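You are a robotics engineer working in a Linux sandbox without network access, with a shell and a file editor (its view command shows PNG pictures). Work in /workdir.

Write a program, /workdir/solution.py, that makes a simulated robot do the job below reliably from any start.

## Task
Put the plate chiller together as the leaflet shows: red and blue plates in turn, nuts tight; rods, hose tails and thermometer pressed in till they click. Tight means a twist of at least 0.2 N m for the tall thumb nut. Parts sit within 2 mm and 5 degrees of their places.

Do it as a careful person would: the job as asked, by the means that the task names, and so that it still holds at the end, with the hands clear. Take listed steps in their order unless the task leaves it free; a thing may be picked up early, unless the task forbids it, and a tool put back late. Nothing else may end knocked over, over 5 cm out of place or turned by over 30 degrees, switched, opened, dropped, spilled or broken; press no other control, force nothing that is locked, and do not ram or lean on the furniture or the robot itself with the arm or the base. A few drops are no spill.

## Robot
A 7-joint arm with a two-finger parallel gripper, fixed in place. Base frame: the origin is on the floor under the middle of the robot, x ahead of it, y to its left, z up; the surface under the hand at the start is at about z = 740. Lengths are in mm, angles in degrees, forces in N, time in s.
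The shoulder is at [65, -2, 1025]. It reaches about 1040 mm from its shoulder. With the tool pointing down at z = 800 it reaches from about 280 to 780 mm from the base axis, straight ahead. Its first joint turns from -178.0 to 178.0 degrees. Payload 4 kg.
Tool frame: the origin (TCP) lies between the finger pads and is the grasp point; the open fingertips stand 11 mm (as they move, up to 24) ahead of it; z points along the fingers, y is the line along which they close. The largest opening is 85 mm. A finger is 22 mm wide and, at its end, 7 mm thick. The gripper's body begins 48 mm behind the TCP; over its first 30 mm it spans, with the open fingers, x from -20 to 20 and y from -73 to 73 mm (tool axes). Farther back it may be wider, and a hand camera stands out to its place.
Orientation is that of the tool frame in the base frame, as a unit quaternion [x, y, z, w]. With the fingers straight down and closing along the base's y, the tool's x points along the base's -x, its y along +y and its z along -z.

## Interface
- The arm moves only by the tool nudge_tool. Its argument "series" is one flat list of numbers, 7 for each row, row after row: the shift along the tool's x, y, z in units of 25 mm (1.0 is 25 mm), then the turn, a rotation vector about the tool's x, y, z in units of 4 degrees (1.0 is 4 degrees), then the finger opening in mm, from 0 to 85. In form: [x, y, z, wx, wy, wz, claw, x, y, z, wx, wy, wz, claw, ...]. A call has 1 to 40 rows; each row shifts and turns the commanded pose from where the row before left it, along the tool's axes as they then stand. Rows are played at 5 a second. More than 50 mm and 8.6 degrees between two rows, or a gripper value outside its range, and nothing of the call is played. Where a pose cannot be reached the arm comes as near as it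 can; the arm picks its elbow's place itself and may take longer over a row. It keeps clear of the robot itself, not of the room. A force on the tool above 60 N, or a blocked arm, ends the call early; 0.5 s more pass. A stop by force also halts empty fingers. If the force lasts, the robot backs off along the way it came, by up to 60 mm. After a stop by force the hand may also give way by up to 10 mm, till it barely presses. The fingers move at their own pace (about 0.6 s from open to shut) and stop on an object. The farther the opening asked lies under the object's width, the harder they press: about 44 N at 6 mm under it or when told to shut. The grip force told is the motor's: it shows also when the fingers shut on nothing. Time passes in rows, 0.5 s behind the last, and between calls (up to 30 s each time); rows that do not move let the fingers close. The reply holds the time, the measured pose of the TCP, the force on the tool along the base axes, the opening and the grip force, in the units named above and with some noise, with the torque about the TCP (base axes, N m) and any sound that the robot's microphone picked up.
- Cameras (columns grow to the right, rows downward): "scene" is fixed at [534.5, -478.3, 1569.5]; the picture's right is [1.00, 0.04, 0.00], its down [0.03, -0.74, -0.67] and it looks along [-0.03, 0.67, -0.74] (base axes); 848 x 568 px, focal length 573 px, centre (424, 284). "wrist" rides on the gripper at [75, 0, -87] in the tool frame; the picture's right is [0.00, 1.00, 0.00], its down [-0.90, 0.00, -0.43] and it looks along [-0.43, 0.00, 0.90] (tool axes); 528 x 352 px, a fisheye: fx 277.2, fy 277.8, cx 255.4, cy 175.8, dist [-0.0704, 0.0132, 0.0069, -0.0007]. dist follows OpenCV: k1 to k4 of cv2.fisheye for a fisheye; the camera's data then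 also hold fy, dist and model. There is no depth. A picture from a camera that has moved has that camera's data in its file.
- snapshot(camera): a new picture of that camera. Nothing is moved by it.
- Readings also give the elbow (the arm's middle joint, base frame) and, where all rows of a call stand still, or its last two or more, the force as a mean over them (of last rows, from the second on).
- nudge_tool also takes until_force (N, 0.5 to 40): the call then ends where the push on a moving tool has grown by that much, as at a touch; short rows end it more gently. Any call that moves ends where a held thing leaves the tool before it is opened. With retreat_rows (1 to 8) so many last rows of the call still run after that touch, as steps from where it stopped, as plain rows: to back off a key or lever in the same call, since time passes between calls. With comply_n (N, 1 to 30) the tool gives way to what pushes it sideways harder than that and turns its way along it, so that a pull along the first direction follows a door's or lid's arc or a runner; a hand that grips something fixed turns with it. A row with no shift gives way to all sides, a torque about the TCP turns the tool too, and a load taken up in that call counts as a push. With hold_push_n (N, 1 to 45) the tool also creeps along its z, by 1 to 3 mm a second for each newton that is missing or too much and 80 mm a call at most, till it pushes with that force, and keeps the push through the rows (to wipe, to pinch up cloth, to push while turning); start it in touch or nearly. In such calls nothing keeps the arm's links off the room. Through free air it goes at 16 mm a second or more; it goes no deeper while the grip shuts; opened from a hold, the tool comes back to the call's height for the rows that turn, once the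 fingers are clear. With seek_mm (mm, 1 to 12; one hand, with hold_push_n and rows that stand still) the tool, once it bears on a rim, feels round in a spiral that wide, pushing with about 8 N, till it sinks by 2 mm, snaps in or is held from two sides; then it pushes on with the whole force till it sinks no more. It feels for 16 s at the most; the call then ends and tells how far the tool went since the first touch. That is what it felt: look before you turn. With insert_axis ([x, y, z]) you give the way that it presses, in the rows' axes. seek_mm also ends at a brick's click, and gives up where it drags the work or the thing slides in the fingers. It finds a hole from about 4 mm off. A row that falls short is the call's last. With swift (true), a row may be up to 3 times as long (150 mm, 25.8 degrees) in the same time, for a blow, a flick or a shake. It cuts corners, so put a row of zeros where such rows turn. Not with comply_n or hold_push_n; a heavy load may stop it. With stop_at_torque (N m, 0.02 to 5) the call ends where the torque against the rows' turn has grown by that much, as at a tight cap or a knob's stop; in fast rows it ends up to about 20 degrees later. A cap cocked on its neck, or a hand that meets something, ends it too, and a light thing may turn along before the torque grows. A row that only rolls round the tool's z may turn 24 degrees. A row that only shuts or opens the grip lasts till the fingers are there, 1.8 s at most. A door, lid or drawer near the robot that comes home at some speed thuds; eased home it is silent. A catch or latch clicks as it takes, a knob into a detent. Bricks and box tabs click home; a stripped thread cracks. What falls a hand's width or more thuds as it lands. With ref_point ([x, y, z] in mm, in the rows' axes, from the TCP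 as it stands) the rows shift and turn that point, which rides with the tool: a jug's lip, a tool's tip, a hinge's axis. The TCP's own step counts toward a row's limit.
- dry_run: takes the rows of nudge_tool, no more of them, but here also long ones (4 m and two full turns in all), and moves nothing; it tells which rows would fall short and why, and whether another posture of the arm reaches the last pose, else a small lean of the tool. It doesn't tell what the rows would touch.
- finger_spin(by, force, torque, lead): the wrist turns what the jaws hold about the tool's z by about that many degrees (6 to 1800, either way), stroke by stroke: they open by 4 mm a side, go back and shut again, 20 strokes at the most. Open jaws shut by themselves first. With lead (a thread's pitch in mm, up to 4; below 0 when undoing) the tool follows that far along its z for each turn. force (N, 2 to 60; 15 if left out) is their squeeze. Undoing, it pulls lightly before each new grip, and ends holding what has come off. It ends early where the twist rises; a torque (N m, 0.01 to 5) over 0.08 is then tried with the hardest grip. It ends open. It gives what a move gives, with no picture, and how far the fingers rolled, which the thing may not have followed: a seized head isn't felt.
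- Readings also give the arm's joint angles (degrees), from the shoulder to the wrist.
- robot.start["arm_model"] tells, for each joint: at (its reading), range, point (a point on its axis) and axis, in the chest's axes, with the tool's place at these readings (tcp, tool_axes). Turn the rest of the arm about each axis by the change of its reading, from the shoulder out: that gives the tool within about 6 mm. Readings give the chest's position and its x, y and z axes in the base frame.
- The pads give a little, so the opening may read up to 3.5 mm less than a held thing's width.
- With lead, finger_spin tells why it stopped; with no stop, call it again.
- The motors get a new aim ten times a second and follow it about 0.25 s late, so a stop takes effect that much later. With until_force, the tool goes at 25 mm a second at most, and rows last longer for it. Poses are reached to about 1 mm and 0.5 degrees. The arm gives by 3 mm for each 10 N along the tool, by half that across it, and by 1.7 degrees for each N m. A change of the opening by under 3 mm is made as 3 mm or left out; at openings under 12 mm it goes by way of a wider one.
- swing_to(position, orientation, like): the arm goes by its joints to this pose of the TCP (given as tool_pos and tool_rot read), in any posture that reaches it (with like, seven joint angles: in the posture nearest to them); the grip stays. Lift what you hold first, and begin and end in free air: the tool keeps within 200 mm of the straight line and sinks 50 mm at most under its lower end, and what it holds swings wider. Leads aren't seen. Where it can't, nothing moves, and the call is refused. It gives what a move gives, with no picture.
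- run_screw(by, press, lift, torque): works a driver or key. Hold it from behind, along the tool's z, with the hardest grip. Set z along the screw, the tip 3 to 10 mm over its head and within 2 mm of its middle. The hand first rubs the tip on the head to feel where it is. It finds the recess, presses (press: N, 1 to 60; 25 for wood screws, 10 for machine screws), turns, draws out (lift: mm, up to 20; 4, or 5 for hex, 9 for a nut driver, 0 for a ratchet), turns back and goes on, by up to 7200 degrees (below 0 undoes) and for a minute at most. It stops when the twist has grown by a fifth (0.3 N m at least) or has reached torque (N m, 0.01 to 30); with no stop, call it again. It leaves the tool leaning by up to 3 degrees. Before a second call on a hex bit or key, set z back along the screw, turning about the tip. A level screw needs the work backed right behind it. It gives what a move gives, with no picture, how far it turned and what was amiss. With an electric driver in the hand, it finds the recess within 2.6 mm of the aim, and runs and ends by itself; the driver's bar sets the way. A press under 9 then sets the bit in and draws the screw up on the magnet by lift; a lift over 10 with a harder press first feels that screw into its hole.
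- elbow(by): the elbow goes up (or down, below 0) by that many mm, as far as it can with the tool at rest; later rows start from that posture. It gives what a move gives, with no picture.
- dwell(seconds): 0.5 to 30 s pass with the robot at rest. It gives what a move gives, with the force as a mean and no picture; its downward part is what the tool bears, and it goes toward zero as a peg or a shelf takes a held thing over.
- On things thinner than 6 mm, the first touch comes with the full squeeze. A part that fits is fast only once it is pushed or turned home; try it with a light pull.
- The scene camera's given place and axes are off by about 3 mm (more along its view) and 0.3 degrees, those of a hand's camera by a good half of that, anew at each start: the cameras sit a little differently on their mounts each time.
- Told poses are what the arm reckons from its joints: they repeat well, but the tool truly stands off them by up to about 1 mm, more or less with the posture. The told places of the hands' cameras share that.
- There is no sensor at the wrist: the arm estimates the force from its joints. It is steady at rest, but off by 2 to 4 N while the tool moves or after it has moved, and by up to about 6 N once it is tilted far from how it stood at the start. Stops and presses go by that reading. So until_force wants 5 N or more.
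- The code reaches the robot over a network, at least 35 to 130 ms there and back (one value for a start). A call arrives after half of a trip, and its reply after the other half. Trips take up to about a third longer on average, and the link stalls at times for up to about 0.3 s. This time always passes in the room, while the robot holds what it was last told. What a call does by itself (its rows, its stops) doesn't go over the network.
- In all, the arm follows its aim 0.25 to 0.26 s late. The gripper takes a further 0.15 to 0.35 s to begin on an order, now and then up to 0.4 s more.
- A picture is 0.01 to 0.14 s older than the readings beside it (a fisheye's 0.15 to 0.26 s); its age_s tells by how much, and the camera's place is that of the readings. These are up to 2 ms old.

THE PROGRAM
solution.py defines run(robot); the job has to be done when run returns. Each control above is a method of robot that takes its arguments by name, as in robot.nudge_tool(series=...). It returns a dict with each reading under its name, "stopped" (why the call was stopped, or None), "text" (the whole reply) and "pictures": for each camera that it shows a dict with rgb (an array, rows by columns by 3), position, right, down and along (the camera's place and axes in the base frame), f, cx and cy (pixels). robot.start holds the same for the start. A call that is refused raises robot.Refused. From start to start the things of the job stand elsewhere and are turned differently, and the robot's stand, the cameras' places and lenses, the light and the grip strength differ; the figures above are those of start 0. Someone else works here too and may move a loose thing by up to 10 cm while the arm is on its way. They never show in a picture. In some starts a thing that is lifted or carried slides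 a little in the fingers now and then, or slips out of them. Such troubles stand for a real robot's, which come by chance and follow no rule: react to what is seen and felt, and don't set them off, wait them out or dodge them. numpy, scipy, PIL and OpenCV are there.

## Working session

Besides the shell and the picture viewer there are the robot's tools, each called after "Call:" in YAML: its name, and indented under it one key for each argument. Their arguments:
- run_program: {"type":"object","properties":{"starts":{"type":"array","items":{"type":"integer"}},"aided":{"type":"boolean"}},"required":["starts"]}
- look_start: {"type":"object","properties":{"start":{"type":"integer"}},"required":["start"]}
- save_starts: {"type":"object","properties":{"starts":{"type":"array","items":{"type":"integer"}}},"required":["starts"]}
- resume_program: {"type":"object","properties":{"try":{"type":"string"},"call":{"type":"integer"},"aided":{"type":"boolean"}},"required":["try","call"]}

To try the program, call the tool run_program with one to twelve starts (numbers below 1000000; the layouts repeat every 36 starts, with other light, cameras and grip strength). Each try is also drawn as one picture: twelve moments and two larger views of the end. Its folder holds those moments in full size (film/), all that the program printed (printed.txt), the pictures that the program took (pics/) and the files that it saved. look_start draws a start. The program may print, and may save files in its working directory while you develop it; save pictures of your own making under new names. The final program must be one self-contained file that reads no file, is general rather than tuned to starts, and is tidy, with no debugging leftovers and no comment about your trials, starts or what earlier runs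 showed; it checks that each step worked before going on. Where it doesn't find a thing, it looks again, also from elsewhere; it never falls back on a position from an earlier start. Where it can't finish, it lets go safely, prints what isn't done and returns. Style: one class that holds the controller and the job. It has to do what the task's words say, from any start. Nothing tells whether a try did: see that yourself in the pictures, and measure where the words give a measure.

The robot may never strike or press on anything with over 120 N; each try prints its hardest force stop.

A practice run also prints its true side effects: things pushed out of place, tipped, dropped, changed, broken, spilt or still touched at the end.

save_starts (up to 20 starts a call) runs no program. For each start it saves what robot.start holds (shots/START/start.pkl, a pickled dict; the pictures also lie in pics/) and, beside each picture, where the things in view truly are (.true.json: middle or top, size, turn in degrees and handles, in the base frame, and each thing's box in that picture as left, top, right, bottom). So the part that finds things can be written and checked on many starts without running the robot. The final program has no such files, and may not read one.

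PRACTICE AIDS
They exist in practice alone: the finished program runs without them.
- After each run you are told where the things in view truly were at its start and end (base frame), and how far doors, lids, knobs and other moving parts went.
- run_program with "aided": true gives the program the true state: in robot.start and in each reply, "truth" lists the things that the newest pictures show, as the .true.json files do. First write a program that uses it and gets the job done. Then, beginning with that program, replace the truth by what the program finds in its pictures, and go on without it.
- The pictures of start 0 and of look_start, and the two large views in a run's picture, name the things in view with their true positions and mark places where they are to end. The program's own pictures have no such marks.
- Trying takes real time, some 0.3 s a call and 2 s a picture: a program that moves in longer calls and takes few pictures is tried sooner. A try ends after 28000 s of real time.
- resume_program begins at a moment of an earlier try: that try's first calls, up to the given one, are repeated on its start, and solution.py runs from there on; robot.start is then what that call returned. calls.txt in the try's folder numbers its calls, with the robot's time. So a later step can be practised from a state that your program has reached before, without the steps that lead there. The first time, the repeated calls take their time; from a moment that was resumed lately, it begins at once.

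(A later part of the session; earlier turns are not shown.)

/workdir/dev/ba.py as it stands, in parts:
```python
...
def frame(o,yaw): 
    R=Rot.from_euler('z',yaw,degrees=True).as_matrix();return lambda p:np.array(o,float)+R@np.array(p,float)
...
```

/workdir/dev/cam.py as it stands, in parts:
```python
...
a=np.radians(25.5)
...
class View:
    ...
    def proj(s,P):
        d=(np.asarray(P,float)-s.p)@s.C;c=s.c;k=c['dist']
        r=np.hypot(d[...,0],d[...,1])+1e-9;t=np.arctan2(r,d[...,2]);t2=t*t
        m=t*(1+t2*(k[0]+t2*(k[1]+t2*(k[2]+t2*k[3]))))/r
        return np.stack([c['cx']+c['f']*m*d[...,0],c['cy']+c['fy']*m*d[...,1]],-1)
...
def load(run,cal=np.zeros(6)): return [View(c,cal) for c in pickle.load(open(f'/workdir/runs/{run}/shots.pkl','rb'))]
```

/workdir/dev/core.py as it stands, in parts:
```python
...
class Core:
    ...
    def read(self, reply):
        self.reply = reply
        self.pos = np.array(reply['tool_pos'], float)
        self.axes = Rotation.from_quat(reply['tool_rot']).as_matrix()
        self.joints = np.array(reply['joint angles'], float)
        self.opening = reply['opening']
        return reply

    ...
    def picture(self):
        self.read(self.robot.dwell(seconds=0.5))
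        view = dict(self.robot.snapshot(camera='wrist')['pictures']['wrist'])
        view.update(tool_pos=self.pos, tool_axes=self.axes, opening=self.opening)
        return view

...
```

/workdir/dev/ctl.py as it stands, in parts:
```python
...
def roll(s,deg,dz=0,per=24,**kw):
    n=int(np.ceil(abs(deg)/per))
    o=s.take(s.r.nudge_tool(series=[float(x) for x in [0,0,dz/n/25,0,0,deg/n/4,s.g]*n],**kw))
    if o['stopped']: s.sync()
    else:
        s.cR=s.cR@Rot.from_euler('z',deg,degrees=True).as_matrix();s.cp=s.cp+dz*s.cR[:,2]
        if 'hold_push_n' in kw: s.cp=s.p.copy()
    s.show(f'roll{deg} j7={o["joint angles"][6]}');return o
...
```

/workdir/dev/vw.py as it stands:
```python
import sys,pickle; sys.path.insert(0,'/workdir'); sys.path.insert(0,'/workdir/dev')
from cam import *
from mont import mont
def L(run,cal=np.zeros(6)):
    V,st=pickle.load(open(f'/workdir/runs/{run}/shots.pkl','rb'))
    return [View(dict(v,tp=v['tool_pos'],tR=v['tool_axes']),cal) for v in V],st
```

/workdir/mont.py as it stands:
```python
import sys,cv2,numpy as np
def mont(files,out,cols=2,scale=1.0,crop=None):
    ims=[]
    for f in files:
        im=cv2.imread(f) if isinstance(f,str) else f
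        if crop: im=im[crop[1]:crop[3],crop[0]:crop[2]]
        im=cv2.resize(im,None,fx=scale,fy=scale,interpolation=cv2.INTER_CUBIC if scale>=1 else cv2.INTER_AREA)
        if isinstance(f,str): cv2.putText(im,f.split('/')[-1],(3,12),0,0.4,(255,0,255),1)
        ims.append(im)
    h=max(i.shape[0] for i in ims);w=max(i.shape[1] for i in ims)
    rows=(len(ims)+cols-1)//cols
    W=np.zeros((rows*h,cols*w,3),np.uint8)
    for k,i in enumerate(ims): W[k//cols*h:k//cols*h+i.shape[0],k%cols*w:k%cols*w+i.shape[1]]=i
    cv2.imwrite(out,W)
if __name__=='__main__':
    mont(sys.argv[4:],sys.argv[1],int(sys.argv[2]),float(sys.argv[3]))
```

View /workdir/v/a.png

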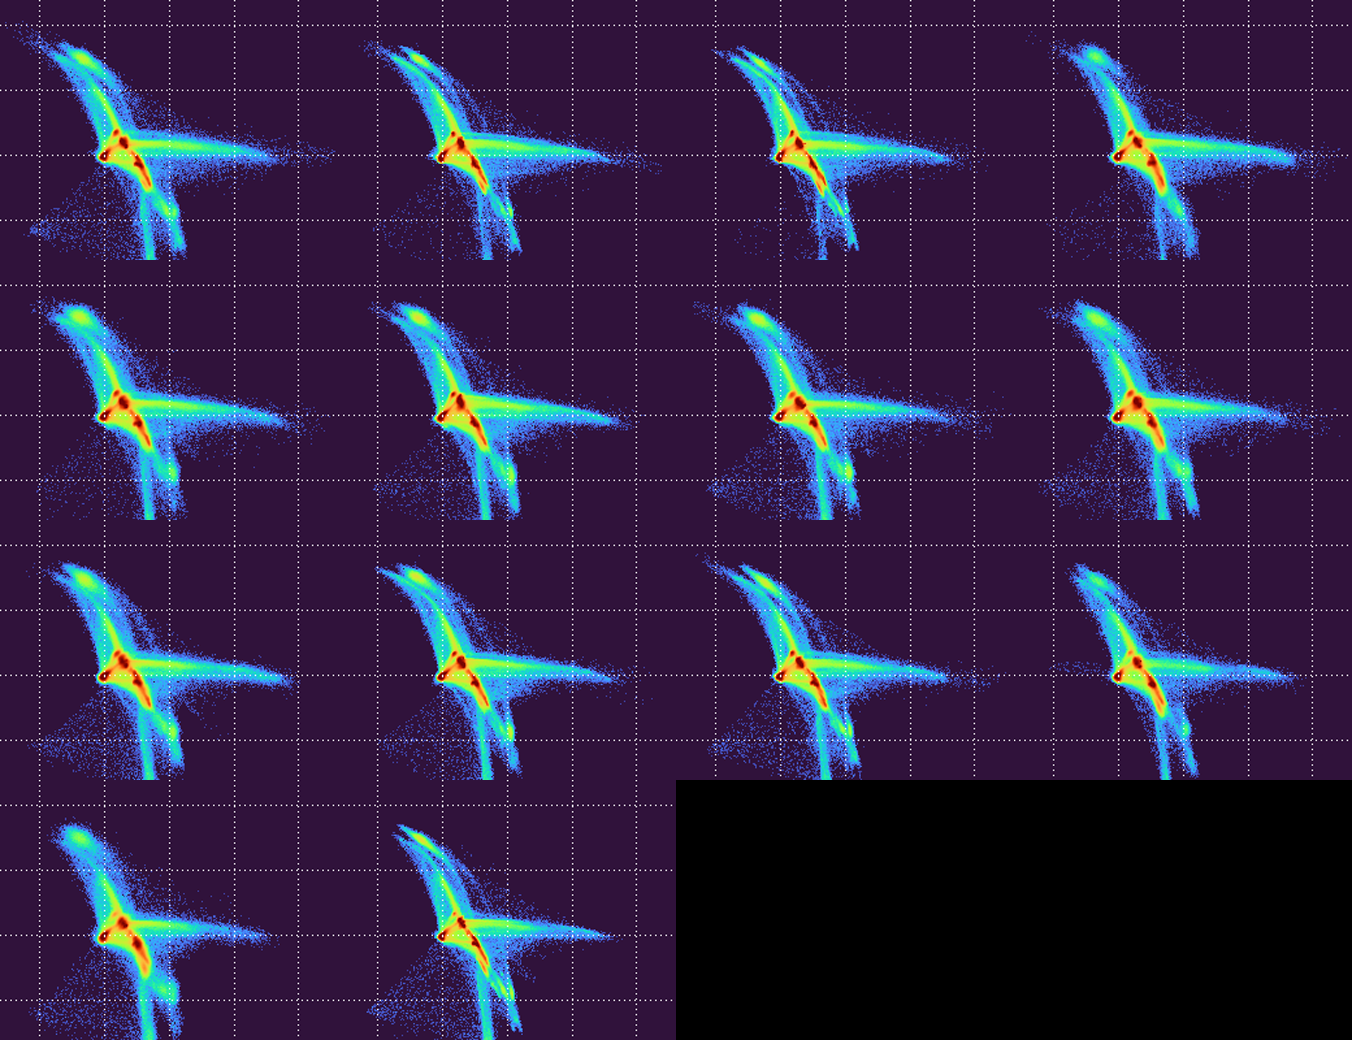

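```bash
cd /workdir; cat > /tmp/a.py <<'E'
import sys; sys.path.insert(0,'/workdir/dev')
from vw import *
ims=[]
def crop(v,p,r=34):
    u=v.proj(p);s=277*r/np.linalg.norm(p-v.p)
    if not(10<u[0]<518 and 5<u[1]<300): return None
    M=np.array([[s/65,0,u[0]-s],[0,s/65,u[1]-s]])
    return cv2.warpAffine(v.rgb,M,(130,130),flags=cv2.WARP_INVERSE_MAP|cv2.INTER_CUBIC)[...,::-1].copy()
for run in ['012_start1','012_start2','012_start9','012_start13','012_start21','013_start1','013_start9','013_start31']:
    V,st=L(run);n=0
    for v in V:
        if 'nut' not in v.c['tag']: continue
        if v.c['tag'][:3] in('pre','low','hel') and n>7: continue
        T=[t for t in (v.c['truth'] or []) if 'nut' in t['name']]
        p=np.array(min(T,key=lambda t:np.linalg.norm(t['centre']-v.c['tp']))['centre']) if T else v.c['tp']*[1,1,0]+[0,0,753]
        im=crop(v,p,34 if T else 70)
        if im is not None: cv2.putText(im,v.c['tag'][:4]+run[2]+run[9:],(2,10),0,.35,(255,0,255));ims.append(im);n+=1
mont(ims,'/workdir/v/a.png',12,1)
E
python3 /tmp/a.py
```

```text
(no output)
```

View /workdir/v/a.png

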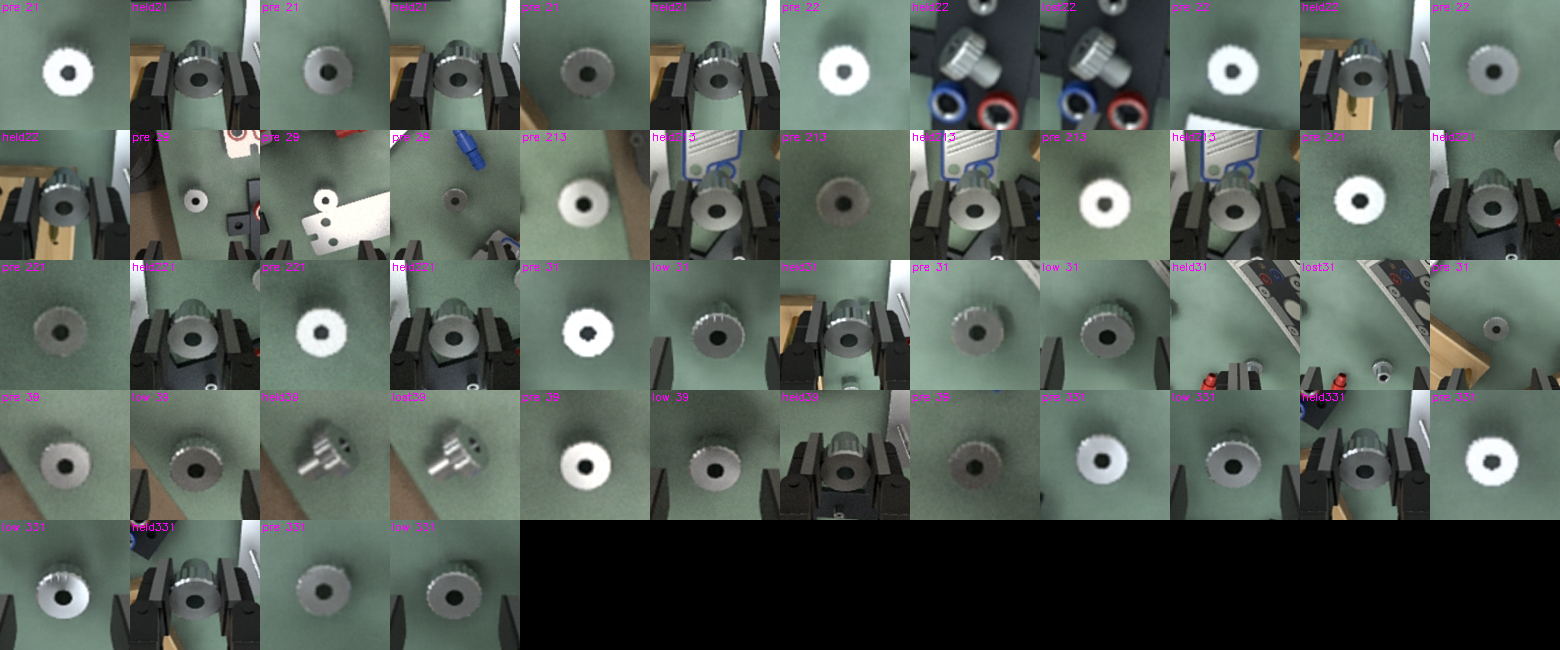

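```bash
mkdir -p /workdir/dev/src; cd /workdir/dev; cat > src/10_head.py <<'E'
"""Puts the plate chiller together: rods, gasket plates, pressure plate, nuts, hose tails, thermometer."""
from functools import lru_cache
from itertools import product
from types import SimpleNamespace

import cv2
import numpy as np
from scipy.ndimage import map_coordinates
from scipy.spatial.transform import Rotation

TABLE = 740.0
UP = np.array([0.0, 0.0, 1.0])
UPPER_ARM, FOREARM, WRIST_TO_TCP = 420.8, 314.4, 309.5
CAMERA_AT = np.array([75.05, 0.2, -88.35])
CAMERA_PITCH = 25.5

# The kit, in each part's own frame: mm, z up from its lower end. "cover" is the pressure plate.
ROD_HOLES = [(-84, 0), (84, 0)]
STUDS = [(-44, -42), (44, 42), (-44, 42), (44, -42)]
SOCKETS = {'red': [(-64, -14.5), (64, 14.5)], 'blue': [(-64, 14.5), (64, -14.5)]}
BLOCK_RODS = [(-66, 28.5), (66, 28.5)]
BLOCK_WELL = (0, 28.5)
RACK_PITCH = 86.0
PLATE_PITCH = 4.2
GASKET = [(-44, 26), (72, 26), (75, 23), (75, 7), (72, 3.8), (59, 2.5), (56.5, -1), (49, -23), (44, -26)]

# Boxes: x, y, half length, half width, bottom, top.
BOXES = {
    'base': [(0, 0, 100, 56, 0, 15)],
    'block': [(0, 0, 80, 47.5, 0, 25.5)],
    'plate': [(0, 0, 91, 28, 0, 2.3), (0, 0, 76.5, 27.5, 2.3, 4.2)],
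    'cover': [(0, 0, 97, 28, 0, 10), (-44, 0, 13, 55, 0, 10), (44, 0, 13, 55, 0, 10)],
    'rack': [(x, 0, 6, 170, 0, 14) for x in (-49, 49)] + [(0, y, 43, 6, 0, 10) for y in (-86, 0, 86)],
    'leaflet': [(0, 1.5, 213, 1.5, 0, 302)],
}
# Round pieces: x, y, bottom, top, radius.
ROUNDS = {
    'base': [(x, y, 15, 83, 4) for x, y in STUDS],
    'cover': [(x, y, 10, 25, 10.5) for x, y in SOCKETS['red'] + SOCKETS['blue']] + [(0, 0, 10, 28, 7)],
    'rod': [(0, 0, 0, 11.5, 3), (0, 0, 11.5, 63, 4), (0, 0, 63, 75, 2.8)],
    'nut': [(0, 0, 0, 12, 8), (0, 0, 12, 27, 12.8)],
    'tail': [(0, 0, 0, 12, 6.2), (0, 0, 12, 28, 9), (0, 0, 28, 51, 6.5)],
    'thermometer': [(0, 0, 0, 17.5, 2.25), (0, 0, 17.5, 29.5, 22)],
}
# Holes and painted circles: x, y, z, radius, the shade that is stronger inside.
CIRCLES = {
    'base': [(x, y, 15, 3.2, 'dark') for x, y in ROD_HOLES],
    'block': [(x, -29.5, 25.5, 6.65, 'dark') for x in (-66, -22, 22, 66)],
    'cover': [(x, y, 25, 10.5, colour) for colour in SOCKETS for x, y in SOCKETS[colour]],
    'nut': [(0, 0, 27, 4.2, 'dark'), (0, 0, 0, 4.2, 'dark')],
    'thermometer': [(0, 0, 29.5, 19.4, 'light')],
}
# How a part can lie: tilt of its z, height above its support at which it shows best.
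RESTS = {
    'base': [(0, 15)], 'block': [(0, 25)], 'cover': [(0, 8)], 'plate': [(0, 3)], 'leaflet': [(0, 0)],
    'rod': [(90, 4)], 'nut': [(0, 27), (73, 16), (180, 18)], 'tail': [(90, 9), (0, 28), (180, 28)],
    'thermometer': [(43.6, 20), (180, 12)],
}
SHADES = {'base': 'metal', 'block': 'wood', 'cover': 'black', 'leaflet': 'metal', 'rod': 'wood', 'nut': 'metal',
          'thermometer': 'metal'}


def turn(vector):
    """Rotation matrix of a rotation vector in degrees."""
    return cv2.Rodrigues(np.radians(np.asarray(vector, float)))[0]


def turn_vector(matrix):
    """Rotation vector, in degrees, of a rotation matrix."""
    return np.degrees(Rotation.from_matrix(matrix).as_rotvec())


def yawed(angle):
    return turn([0, 0, angle])


def heading(vector):
    return np.degrees(np.arctan2(vector[1], vector[0]))


def wrap(angle, period=360.0):
    return (angle + period / 2) % period - period / 2


def unit(vector):
    return vector / (np.linalg.norm(vector, axis=-1, keepdims=True) + 1e-9)


def angle_between(a, b):
    return np.degrees(np.arccos(np.clip(unit(a) @ unit(b), -1, 1)))


def level_distance(a, b):
    return np.hypot(a[0] - b[0], a[1] - b[1])


def facing(yaw, tilt=0.0):
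    """Tool axes: fingers down, camera side towards yaw, fingers leaning that way by tilt."""
    return yawed(yaw) @ np.diag([1.0, -1.0, -1.0]) @ turn([0, tilt, 0])


def fingertip(opening):
    """How far the fingertips stand ahead of the TCP."""
    return np.sqrt(57.15 ** 2 - (opening / 2 - 5.5) ** 2) - 32.85


def thing(kind, pos, axes, colour=None):
    return SimpleNamespace(kind=kind, pos=np.array(pos, float), axes=axes, colour=colour, fixed=False, match=0.0)


def point_of(part, *local):
    return part.pos + part.axes @ np.array(local, float)


def box_points(low, high, spacing):
    """Points on the faces of a box."""
    grid = np.array(list(product(*(np.linspace(a, b, 2 + int(abs(b - a) / spacing)) for a, b in zip(low, high)))))
    return grid[((grid == grid.min(0)) | (grid == grid.max(0))).any(1)]


def circle_points(x, y, z, radius, count):
    angle = np.linspace(0, 2 * np.pi, count, endpoint=False)
    return np.stack([x + radius * np.cos(angle), y + radius * np.sin(angle), np.full(count, float(z))], 1)


@lru_cache(None)
def pieces(kind):
    """Surface points of each convex piece of a part."""
    boxes = [box_points((x - a, y - b, low), (x + a, y + b, high), 12) for x, y, a, b, low, high in BOXES.get(kind, [])]
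    return boxes + [np.concatenate([circle_points(x, y, z, r, 16) for z in np.linspace(low, high, 4)])
                    for x, y, low, high, r in ROUNDS.get(kind, [])]


def surface(part):
    return np.concatenate(pieces(part.kind)) @ part.axes.T + part.pos


def middle(kind):
    points = np.concatenate(pieces(kind))
    return (points.min(0) + points.max(0)) / 2


def centre(part):
    return point_of(part, *middle(part.kind))


def resting(kind, place, axes, support, colour=None):
    """A part with its middle over the place and its lowest point on the support's height."""
    part = thing(kind, np.r_[place[:2], 0] - axes @ middle(kind), axes, colour)
    part.pos[2] += support - surface(part)[:, 2].min()
    return part


def gap(points, part):
    """Distance of each point from the part, below zero inside it."""
    x, y, z = np.moveaxis((points - part.pos) @ part.axes, -1, 0)
    result = np.full(x.shape, np.inf)
    for cx, cy, a, b, low, high in BOXES.get(part.kind, []):
        result = np.minimum(result, np.maximum.reduce([abs(x - cx) - a, abs(y - cy) - b, low - z, z - high]))
    for cx, cy, low, high, r in ROUNDS.get(part.kind, []):
        result = np.minimum(result, np.maximum.reduce([np.hypot(x - cx, y - cy) - r, low - z, z - high]))
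    return result


@lru_cache(None)
def hand_pieces(opening):
    """Surface points of fingers, links, body, camera and wrist in the tool frame."""
    side, tip = opening / 2, fingertip(opening)
    fingers = [(11, side, side + 7.2, tip - 30, tip), (12, side, side + 15, tip - 40, tip - 30),
               (19, side + 1, side + 24, tip - 47, tip - 40), (19, side + 1, side + 32, tip - 58, tip - 47),
               (19, 8, max(side + 32, 64), -78, tip - 58)]
    body = [((-20, -40, -78), (20, 40, -48)), ((-38, -40, -150), (38, 40, -78)), ((-56, -20, -122), (-38, 20, -80)),
            ((38, -18, -125), (100, 18, -80)), ((-45, -45, -320), (70, 45, -150))]
    return ([box_points((-x, sign * inner, back), (x, sign * outer, front), 7)
             for x, inner, outer, back, front in fingers for sign in (-1, 1)]
            + [box_points(low, high, 18) for low, high in body])


def hand_points(pos, axes, opening):
    return np.concatenate(hand_pieces(round(opening))) @ axes.T + pos


def camera_pose(view, mount):
    sin, cos = np.sin(np.radians(CAMERA_PITCH)), np.cos(np.radians(CAMERA_PITCH))
    lens = np.array([[0, 1, 0], [-cos, 0, -sin], [-sin, 0, cos]]).T
    return view.pos + view.axes @ (CAMERA_AT + mount[:3]), view.axes @ lens @ turn(mount[3:])


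def project(view, mount, points):
    """Pixel (column, row) of each point in a picture of the wrist's fisheye."""
    eye, axes = camera_pose(view, mount)
    x, y, z = np.moveaxis((points - eye) @ axes, -1, 0)
    radius = np.hypot(x, y) + 1e-9
    angle = np.arctan2(radius, z)
    bent = angle * np.polyval([*view.dist[::-1], 1], np.minimum(angle, 1.2) ** 2) / radius
    return np.stack([view.cx + view.fx * bent * x, view.cy + view.fy * bent * y], -1)


def sample(image, pixels, outside=0.0):
    return map_coordinates(image, [pixels[..., 1], pixels[..., 0]], order=1, cval=outside)


def shades(rgb, table):
    """How much each pixel looks like each material, judged against the table's colour."""
    tone = np.log(cv2.GaussianBlur(rgb.astype(np.float32), (0, 0), 0.7) + 8)
    u, v = tone[..., 0] - tone[..., 1] - table[0], tone[..., 2] - tone[..., 1] - table[1]
    solid = np.clip((np.hypot(u, v) - 0.03) / 0.11, 0, 1)
    maps = {'red': (u + 1.2 * np.minimum(v - 0.1, 0) - 0.22) / 0.4, 'blue': (v - u - 0.1) / 0.4,
            'wood': np.minimum(-0.1 - v, u - 0.05) / 0.15, 'black': solid * (table[2] - 0.2 - tone[..., 1]) / 0.3,
            'table': 1 - solid}
    maps = {name: np.clip(value, 0, 1).astype(np.float32) for name, value in maps.items()}
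    neutral = np.clip(1.8 - np.hypot(u - 0.15, v - 0.11) / 0.09, 0, 1)
    maps['metal'] = np.float32(solid * neutral * np.clip((tone[..., 1] - table[2] + 0.9) / 0.4, 0, 1))
    light = np.exp(tone.mean(-1) - table[2])
    maps.update(light=light, dark=-light, redness=np.float32(u + np.minimum(v, 0)), blueness=np.float32(v - u),
                u=np.float32(u), v=np.float32(v))
    return maps


def outline(part, eye):
    """The part's lines that face the eye, in its own frame: points, directions, shade and whether it is a cord."""
    eye = (eye - part.pos) @ part.axes
    lines = []

    def straight(a, b, shade='any', cord=False):
        a, b = np.array(a, float), np.array(b, float)
        count = int(np.clip(np.linalg.norm(b - a) / 3, 2, 24))
        lines.append((a + np.outer((np.arange(count) + 0.5) / count, b - a), np.tile(unit(b - a), (count, 1)), shade, cord))

    def ring(x, y, z, radius, shade='any', cord=False):
        points = circle_points(x, y, z, radius, int(np.clip(2.5 * radius, 16, 40)))
        lines.append((points, np.cross(UP, points - [x, y, z]) / radius * np.sign(eye[2] - z), shade, cord))

    if part.kind == 'plate':
        side = 1 if part.colour == 'red' else -1
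        loop = [(turned * x, turned * side * y, 3.2) for turned in (1, -1) for x, y in GASKET]
        for a, b in zip(loop, np.roll(loop, -1, 0)):
            straight(a, b, part.colour + 'ness', True)
        for x in (-1, 1):
            ring(64 * x, -14.5 * x * side, 3.2, 9, part.colour + 'ness', True)
    elif part.kind == 'leaflet':
        corners = [(-213, 0, 200), (-213, 0, 0), (213, 0, 0), (213, 0, 200)]
        for a, b in zip(corners, corners[1:]):
            straight(a, b)
    else:
        for x, y, a, b, low, high in BOXES.get(part.kind, []):
            corners = np.array([(x - a, y - b), (x + a, y - b), (x + a, y + b), (x - a, y + b)], float)
            for start, end in zip(corners, np.roll(corners, -1, 0)):
                near = (eye[:2] - start) @ [end[1] - start[1], start[0] - end[0]] > 0
                z = low if near and part.kind != 'base' else high
                straight((*start, z), (*end, z))
    for x, y, low, high, radius in ROUNDS.get(part.kind, []) if part.kind != 'cover' else []:
        spread = np.degrees(np.arccos(min(1, radius / level_distance(eye, (x, y)))))
        for side in (-spread, spread):
            flank = [x, y, 0] + yawed(heading(eye - [x, y, 0]) + side) @ [radius, 0, 0]
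            straight(flank + low * UP, flank + high * UP)
        if part.kind not in ('base', 'rod'):
            ring(x, y, low, radius)
            ring(x, y, high, radius)
    for circle in CIRCLES.get(part.kind, []):
        ring(*circle)
    return lines


def stencil(part, cell):
    """Weights, seen from above, that score a shade inside the part's footprint against the rim around it."""
    half = int((np.abs(surface(part) - centre(part))[:, :2].max() + 14) / cell)

    def drawn(points):
        return np.int32(np.round(16 * ((points @ part.axes.T + part.pos - centre(part))[:, :2] / cell + half)))

    inside = np.zeros((2 * half + 1,) * 2, np.uint8)
    if part.kind == 'plate':
        for points, *_ in outline(part, part.pos + UP):
            cv2.polylines(inside, [drawn(points)], False, 1, max(1, round(4 / cell)), shift=4)
    else:
        for points in pieces(part.kind):
            cv2.fillConvexPoly(inside, cv2.convexHull(drawn(points)), 1, shift=4)
    away = cv2.distanceTransform(1 - inside, cv2.DIST_L2, 3) * cell
    rim = (away > 2.5) & (away < 10)
    return np.float32(inside / inside.sum() - rim / rim.sum())
E
cat > src/20_init.py <<'E'


class ChillerAssembly:
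    def __init__(self, robot):
        self.robot = robot
        model = robot.start['arm_model']
        chest = np.array(robot.start['chest position'])
        self.shoulder = chest + [*model['point'][0][:2], model['point'][1][2]]
        self.mount = np.zeros(6)
        self.table_colour = None
        self.table_outline = None
        self.parts = []
        self.held = None
E
cat > src/30_see.py <<'E'

    # ---- Seeing

    def develop(self, picture, pos, axes, opening):
        """A wrist picture with its shades and the pixels that the hand leaves free."""
        rgb = picture['rgb']
        tone = np.log(cv2.GaussianBlur(rgb.astype(np.float32), (0, 0), 1.0) + 8).reshape(-1, 3)
        colour = np.stack([tone[:, 0] - tone[:, 1], tone[:, 2] - tone[:, 1], tone[:, 1]], 1)
        green = (colour[:, 0] < -0.08) & (colour[:, 1] < 0) & (colour[:, 1] > -0.25) & (colour[:, 2] > 4)
        if green.mean() > 0.05 or self.table_colour is None:
            self.table_colour = np.median(colour[green], 0)
        view = SimpleNamespace(pos=pos, axes=axes, fx=picture['f'], fy=picture['fy'], cx=picture['cx'], cy=picture['cy'],
                               dist=list(picture['dist']), shades=shades(rgb, self.table_colour))
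        rows, columns = np.indices(rgb.shape[:2])
        view.free = np.uint8(np.hypot(columns - view.cx, rows - view.cy) < 0.97 * view.fx)
        self.paint(view, view.free, [points @ axes.T + pos for points in hand_pieces(round(opening))[:11]], 0)
        return view

    def paint(self, view, image, point_sets, value):
        for points in point_sets:
            hull = cv2.convexHull(np.int32(np.round(project(view, self.mount, points))))
            cv2.fillConvexPoly(image, hull, value)

    def free_pixels(self, view, covering):
        free = view.free.copy()
        for part in covering:
            self.paint(view, free, [points @ part.axes.T + part.pos for points in pieces(part.kind)], 0)
        return cv2.erode(free, np.ones((3, 3), np.uint8)).astype(np.float32)

    def overhead(self, views, shade, height, window, cell, covering=()):
        """A shade on a level plane within the window (x, y, x, y), merged over the views."""
        x, y = np.meshgrid(np.arange(window[0], window[2], cell), np.arange(window[1], window[3], cell))
        points = np.stack([x, y, np.full_like(x, height)], -1)
        total, weights = np.zeros(x.shape, np.float32), np.full(x.shape, 1e-9, np.float32)
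        for view in views:
            pixels = np.float32(project(view, self.mount, points))
            ray = camera_pose(view, self.mount)[0] - points
            weight = cv2.remap(self.free_pixels(view, covering), pixels, None, cv2.INTER_LINEAR)
            weight *= (400 * ray[..., 2] / (ray ** 2).sum(-1)) ** 3
            total += weight * cv2.remap(view.shades[shade], pixels, None, cv2.INTER_LINEAR)
            weights += weight
        return total / weights

    def measure_lines(self, part, view, reach, covering):
        """Where the picture shows the part's lines: their points, directions across, offsets in pixels, clearness."""
        eye = camera_pose(view, self.mount)[0]
        lines = outline(part, eye)
        local = np.concatenate([line[0] for line in lines])
        index = np.concatenate([np.full(len(line[0]), i) for i, line in enumerate(lines)])
        points = local @ part.axes.T + part.pos
        pixels = project(view, self.mount, points)
        along = project(view, self.mount, points + np.concatenate([line[1] for line in lines]) @ part.axes.T) - pixels
        across = unit(along) @ [[0, 1], [-1, 0]]
        sight = points + unit(eye - points) * np.r_[1.5, 3:90:4][:, None, None]
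        seen = (sample(self.free_pixels(view, covering), pixels) > 0.9) & (gap(sight, part).min(0) > -0.25)
        for other in self.parts:
            if other is not part and other is not self.held and level_distance(other.pos, part.pos) < 130:
                seen &= gap(sight, other).min(0) > -1.0
        steps = np.arange(-reach - 0.5, reach + 0.6, 0.5)
        probes = pixels[:, None] + steps[:, None] * across[:, None]
        strength = np.zeros(probes.shape[:2])
        for shade, cord in {line[2:] for line in lines}:
            use = seen & np.isin(index, [i for i, line in enumerate(lines) if line[2:] == (shade, cord)])
            side = across[use, None] * (max(1.5, 2.5 * view.fx / np.linalg.norm(eye - part.pos)) if cord else 1.0)

            def rise(name):
                return sample(view.shades[name], probes[use] - side) - sample(view.shades[name], probes[use] + side)

            if cord:
                image = view.shades[shade]
                strength[use] = (2 * sample(image, probes[use]) - sample(image, probes[use] - side)
                                 - sample(image, probes[use] + side))
            elif shade == 'any':
                strength[use] = np.sqrt(rise('light') ** 2 + 4 * rise('u') ** 2 + 4 * rise('v') ** 2)
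            else:
                strength[use] = rise(shade + 'ness' if shade in SOCKETS else shade)
        inner = strength[:, 1:-1]
        peaks = (inner >= strength[:, :-2]) & (inner > strength[:, 2:])
        best = np.argmax(peaks * np.sqrt(np.maximum(inner, 0)) * np.exp(-(steps[1:-1] / reach) ** 2), 1) + 1
        rows = np.arange(len(best))
        before, peak, after = (strength[rows, best + i] for i in (-1, 0, 1))
        offset = steps[best] + 0.25 * np.clip((after - before) / (2 * peak - before - after + 1e-9), -1, 1)
        clear = np.clip(peak / 0.15 - 0.2, 0, 1) * peaks[rows, best - 1]
        return local[seen], across[seen], (offset + (pixels * across).sum(1))[seen], offset[seen], clear[seen]

    def fit(self, part, views, doubt=(5, 5, 0, 0, 0, 5), reach=(5, 3, 2, 2), covering=(), calibrate=False):
        """Shifts and turns the part, each way within its doubt (mm, degrees), till its lines lie on the pictures'."""
        scale = np.r_[doubt, np.array([3, 3, 3, 0.3, 0.3, 0.3]) * calibrate]
        start, hub, axes, mount = part.pos, centre(part), part.axes, self.mount
        loose = np.flatnonzero(scale)

        def posed(change):
            rotation = turn(change[3:6] * scale[3:6])
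            return (hub + change[:3] * scale[:3] + rotation @ (start - hub), rotation @ axes,
                    mount + change[6:] * scale[6:])

        def misses(change):
            pos, rotation, lens = posed(change)
            return np.concatenate([(project(view, lens, local @ rotation.T + pos) * across).sum(1) - found
                                   for view, (local, across, found, *_) in zip(views, lines)])

        change, part.match = np.zeros(12), 0.0
        for pixels in reach:
            lines = [self.measure_lines(part, view, pixels, covering) for view in views]
            clear = np.concatenate([line[4] for line in lines])
            if len(clear) < 12:
                return 0.0
            miss = misses(change)
            slopes = np.stack([(misses(change + 0.01 * np.eye(12)[i]) - miss) / 0.01 for i in loose], 1)
            step = np.zeros(len(loose))
            for _ in range(5):
                weight = 0.4 * clear / (1 + ((miss + slopes @ step) / (0.3 * pixels)) ** 2) ** 2
                step = -np.linalg.solve(slopes.T * weight @ slopes + np.eye(len(loose)),
                                        slopes.T * weight @ miss + change[loose])
            change[loose] += step
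            part.pos, part.axes, self.mount = posed(change)
        part.match = float(np.sum(clear * np.exp(-(misses(change) / 0.9) ** 2)) / (len(clear) + 6))
        return part.match

    def views_of(self, place, views, count=3):
        """The nearest views that show the place."""
        showing = [view for view in views if sample(view.free, project(view, self.mount, place[None]))[0]]
        return sorted(showing, key=lambda view: np.linalg.norm(camera_pose(view, self.mount)[0] - place))[:count]

    def candidates(self, kind, colour, views, window, covering, count, rests, support, cell=2.0):
        """Places where the part's shade has its shape, best first, as (score, part)."""
        found = []
        for tilt, height in rests:
            image = self.overhead(views, SHADES.get(kind, colour), support + height, window, cell, covering)
            if self.table_outline is not None:
                on_table = np.zeros(image.shape, np.uint8)
                cv2.fillConvexPoly(on_table, np.int32((self.table_outline - window[:2]) / cell), 1)
                image *= cv2.dilate(on_table, np.ones((7, 7), np.uint8))
            yaws = np.arange(0, 180, 3) if kind in BOXES else np.arange(0, 360, 15) if tilt % 180 else [0]
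            best, best_yaw = np.zeros(image.shape, np.float32), np.zeros(image.shape)
            for yaw in yaws:
                shape = stencil(thing(kind, (0, 0, 0), yawed(yaw) @ turn([0, tilt, 0]), colour), cell)
                score = cv2.filter2D(image, -1, shape, borderType=cv2.BORDER_CONSTANT)
                best_yaw[score > best] = yaw
                best = np.maximum(best, score)
            for _ in range(count):
                _, score, _, (column, row) = cv2.minMaxLoc(best)
                axes = yawed(best_yaw[row, column]) @ turn([0, tilt, 0])
                place = np.array(window[:2]) + cell * np.array([column, row])
                found.append((score, resting(kind, place, axes, support, colour)))
                cv2.circle(best, (column, row), int((60 if kind in BOXES else 20) / cell), 0, -1)
        return sorted(found, key=lambda item: -item[0])
E
cat > build.sh <<'E'
#!/bin/sh
cat /workdir/dev/src/*.py > /workdir/dev/chiller.py
E
chmod +x build.sh; ./build.sh
cat > off.py <<'E'
"""offline helpers"""
import sys,pickle,time; sys.path.insert(0,'/workdir'); sys.path.insert(0,'/workdir/dev')
from chiller import *
from mont import mont
np.set_printoptions(precision=1,suppress=True,linewidth=200)
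RUNS=['012_start0','012_start1','012_start2','012_start5','012_start9','012_start13','012_start15','012_start21','012_start23','012_start29','012_start31']
def job(run):
    V,st=pickle.load(open(f'/workdir/runs/{run}/shots.pkl','rb'))
    j=ChillerAssembly.__new__(ChillerAssembly)
    try: ChillerAssembly.__init__(j,SimpleNamespace(start=st))
    except Exception as e: print('init',e)
    W=[]
    for v in V:
        w=j.develop(v,v['tool_pos'],v['tool_axes'],v['opening']);w.rgb=v['rgb'];w.tag=v.get('tag');w.truth=v.get('truth');w.opening=v['opening'];W.append(w)
    return j,W,st
def overlay(j,view,parts,scale=2,crop=None,mask=False,covering=()):
    im=cv2.resize(view.rgb[...,::-1],None,fx=scale,fy=scale,interpolation=cv2.INTER_CUBIC)
    if mask:
        m=cv2.resize(view.free,None,fx=scale,fy=scale,interpolation=cv2.INTER_NEAREST);c,_=cv2.findContours(m,cv2.RETR_LIST,cv2.CHAIN_APPROX_NONE);cv2.drawContours(im,c,-1,(255,255,0),1)
    for p in parts:
        if p.kind=='rack': continue
        loc,ac,fo,of,cl=j.measure_lines(p,view,2,covering)
        for q,o,c in zip((project(view,j.mount,loc@p.axes.T+p.pos)+.5)*scale-.5,of,cl):
            cv2.circle(im,tuple(np.int32(np.round(q*4))),4,(0,255,255) if abs(o)<.9 and c>.5 else (255,0,255),-1,shift=2)
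    if crop is not None:
        u=(project(view,j.mount,crop[0][None])[0]+.5)*scale
        im=cv2.getRectSubPix(im,crop[1],(float(u[0]),float(u[1])))
    return im
NAMES={'chiller base':'base','red gasket plate':'plate','blue gasket plate':'plate','black pressure plate':'cover','brass guide rod':'rod','tall thumb nut':'nut'}
def from_truth(t):
    k=NAMES[t['name']];return resting(k,t['centre'],yawed(t['yaw']),t['foot_top_z'][0],t['name'].split()[0] if k=='plate' else None)
E
cat > /tmp/a.py <<'E'
import sys; sys.path.insert(0,'/workdir/dev')
from off import *
j,W,st=job('012_start0')
j.parts=[from_truth(t) for t in st['truth']]
cov=[p for p in j.parts if p.kind=='cover'][0]
cal=[w for w in W if w.tag=='cal']
t=time.time();print(j.fit(cov,cal,reach=(8,6,4,3,2,2),calibrate=True),j.mount.round(2).tolist(),cov.pos,time.time()-t)
mont([overlay(j,w,j.parts,1.5,mask=True) for w in [cal[0],cal[1],W[10],W[14]]],'/workdir/v/a.png',2)
E
python3 /tmp/a.py
```

```text
0.5087054596483743 [-1.59, -1.38, 2.96, -0.01, 0.06, 0.04] [339.5 242.9 740. ] 0.11740636825561523
```

View /workdir/v/a.png

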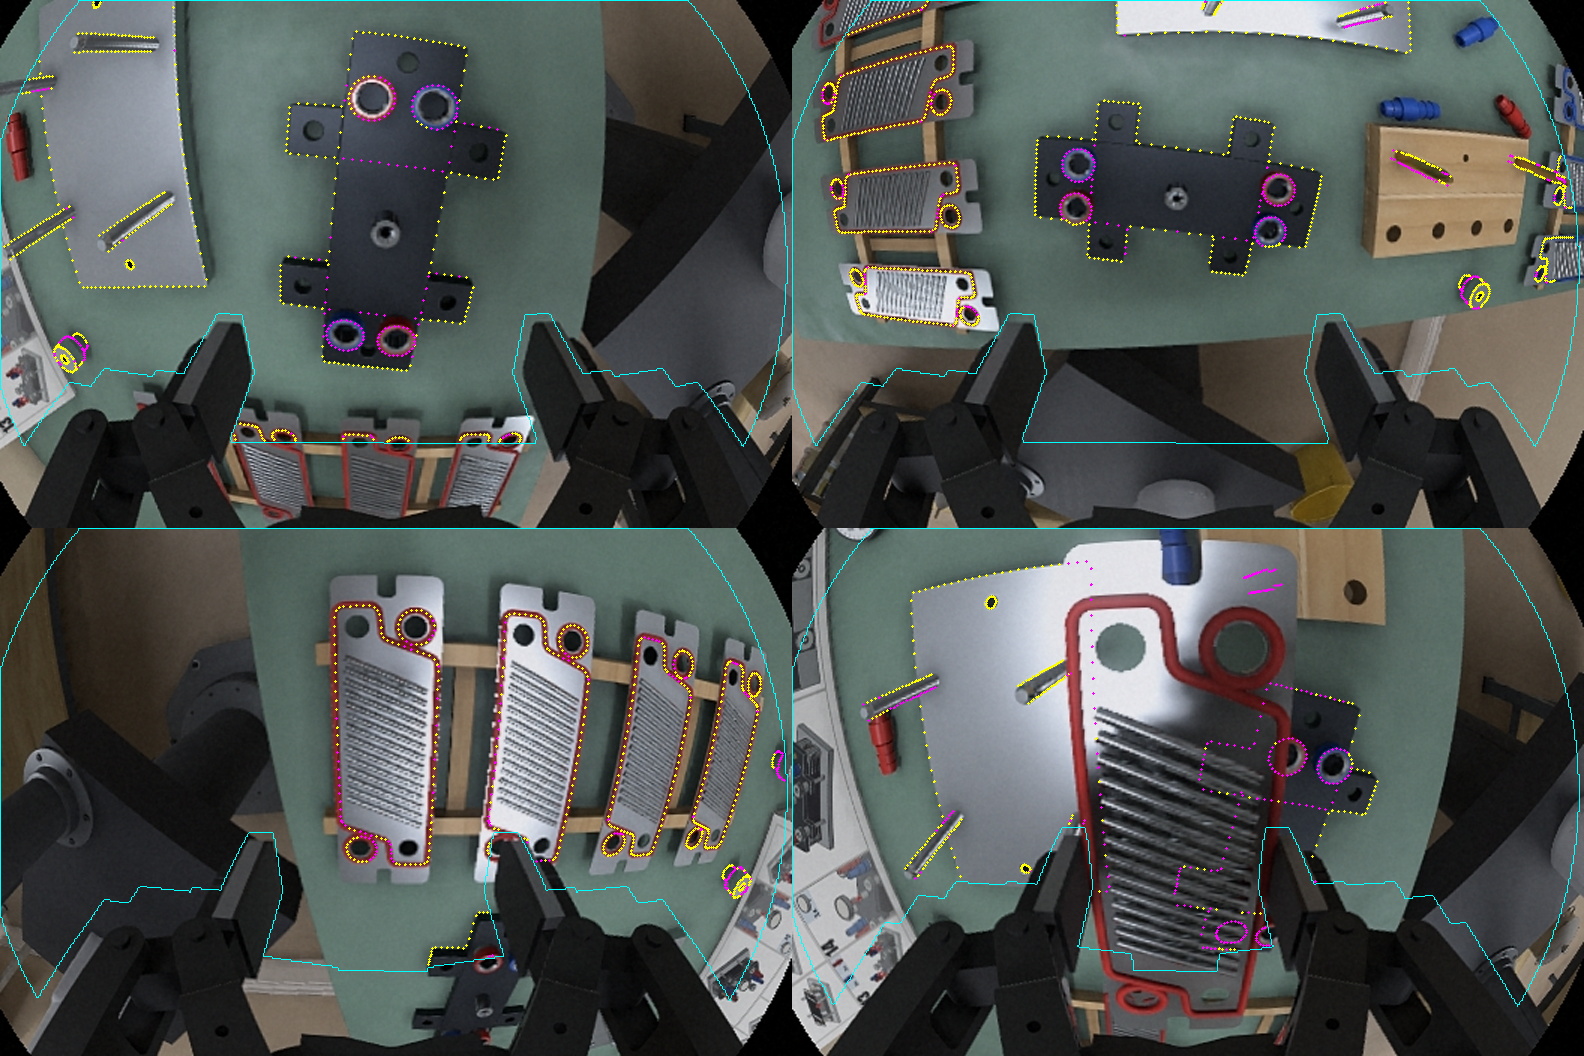

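```bash
cd /workdir/dev; python3 - <<'E'
import re
p='src/10_head.py';s=open(p).read()
a=s.index('    side, tip = opening / 2, fingertip(opening)');b=s.index('def hand_points')
s=s[:a]+'''    side, tip = opening / 2, fingertip(opening)
    links = [(11, 3.6, (side + 3.6, tip - 3.6), (side + 3.6, tip - 34)),
             (13.5, 6.5, (side + 9, tip - 40), (side + 25.5, tip - 51)),
             (19.5, 6, (side + 7.5, tip - 44.5), (13.2, -77.5)),
             (12, 6, (side + 25.5, tip - 51), (60, -65 - 0.28 * opening))]
    result = []
    for (width, radius, start, end), sign in product(links, (-1, 1)):
        span = np.subtract(end, start)
        bar = box_points((-width, -radius, -radius), (width, np.linalg.norm(span) + radius, radius), 7)
        result.append((bar @ turn([heading(span), 0, 0]).T + [0, *start]) * [1, sign, 1])
    body = [((-30, -38, -80), (30, 38, -63)), ((-38, -40, -150), (38, 40, -80)), ((-56, -20, -122), (-38, 20, -80)),
            ((38, -18, -125), (100, 18, -80)), ((-45, -45, -320), (70, 45, -150))]
    return result + [box_points(low, high, 18) for low, high in body]


'''+s[b:]
s=s.replace("""                z = low if near and part.kind != 'base' else high
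                straight((*start, z), (*end, z))
""","""                z = low if near and part.kind != 'base' else high
                straight((*start, z), (*end, z))
                outer = gap(lines[-1][0] * [1, 1, 0] + (low + high) / 2 * UP, thing(part.kind, 0, np.eye(3))) > -0.1
                lines[-1] = (lines[-1][0][outer], lines[-1][1][outer], 'any', False)
""")
open(p,'w').write(s)
p='src/30_see.py';s=open(p).read()
s=s.replace("hand_pieces(round(opening))[:11]","hand_pieces(round(opening))[:9]")
open(p,'w').write(s)
E
./build.sh
cat > /tmp/a.py <<'E'
import sys; sys.path.insert(0,'/workdir/dev')
from off import *
ims=[]
for run in ['012_start0','012_start13','012_start21']:
    j,W,st=job(run)
    j.parts=[from_truth(t) for t in st['truth']]
    cov=[p for p in j.parts if p.kind=='cover'][0]
    cal=[w for w in W if w.tag=='cal']
    print(j.fit(cov,cal,reach=(8,6,4,3,2,2),calibrate=True),j.mount.round(2).tolist(),cov.pos)
    for x in(-64,64): ims.append(overlay(j,cal[0],[cov],3.5,(point_of(cov,x,0,15),(520,330))))
    h=[w for w in W if w.tag[:4]=='held'][-{'0':1,'3':4,'1':8}[run[-1]]]
    ims.append(overlay(j,h,[],1,mask=True)[:330,:520])
mont(ims,'/workdir/v/a.png',3)
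E
python3 /tmp/a.py
```

```text
0.5494280836453408 [-1.61, -1.38, 2.95, -0.01, 0.06, 0.04] [339.5 242.9 740. ]
0.47210022976679555 [-0.6, 0.39, 0.84, -0.09, -0.04, -0.03] [355.2 196.7 740. ]
0.4835230365973631 [-0.11, 1.19, -0.65, -0.16, 0.14, 0.05] [294.4 221.5 740. ]
```

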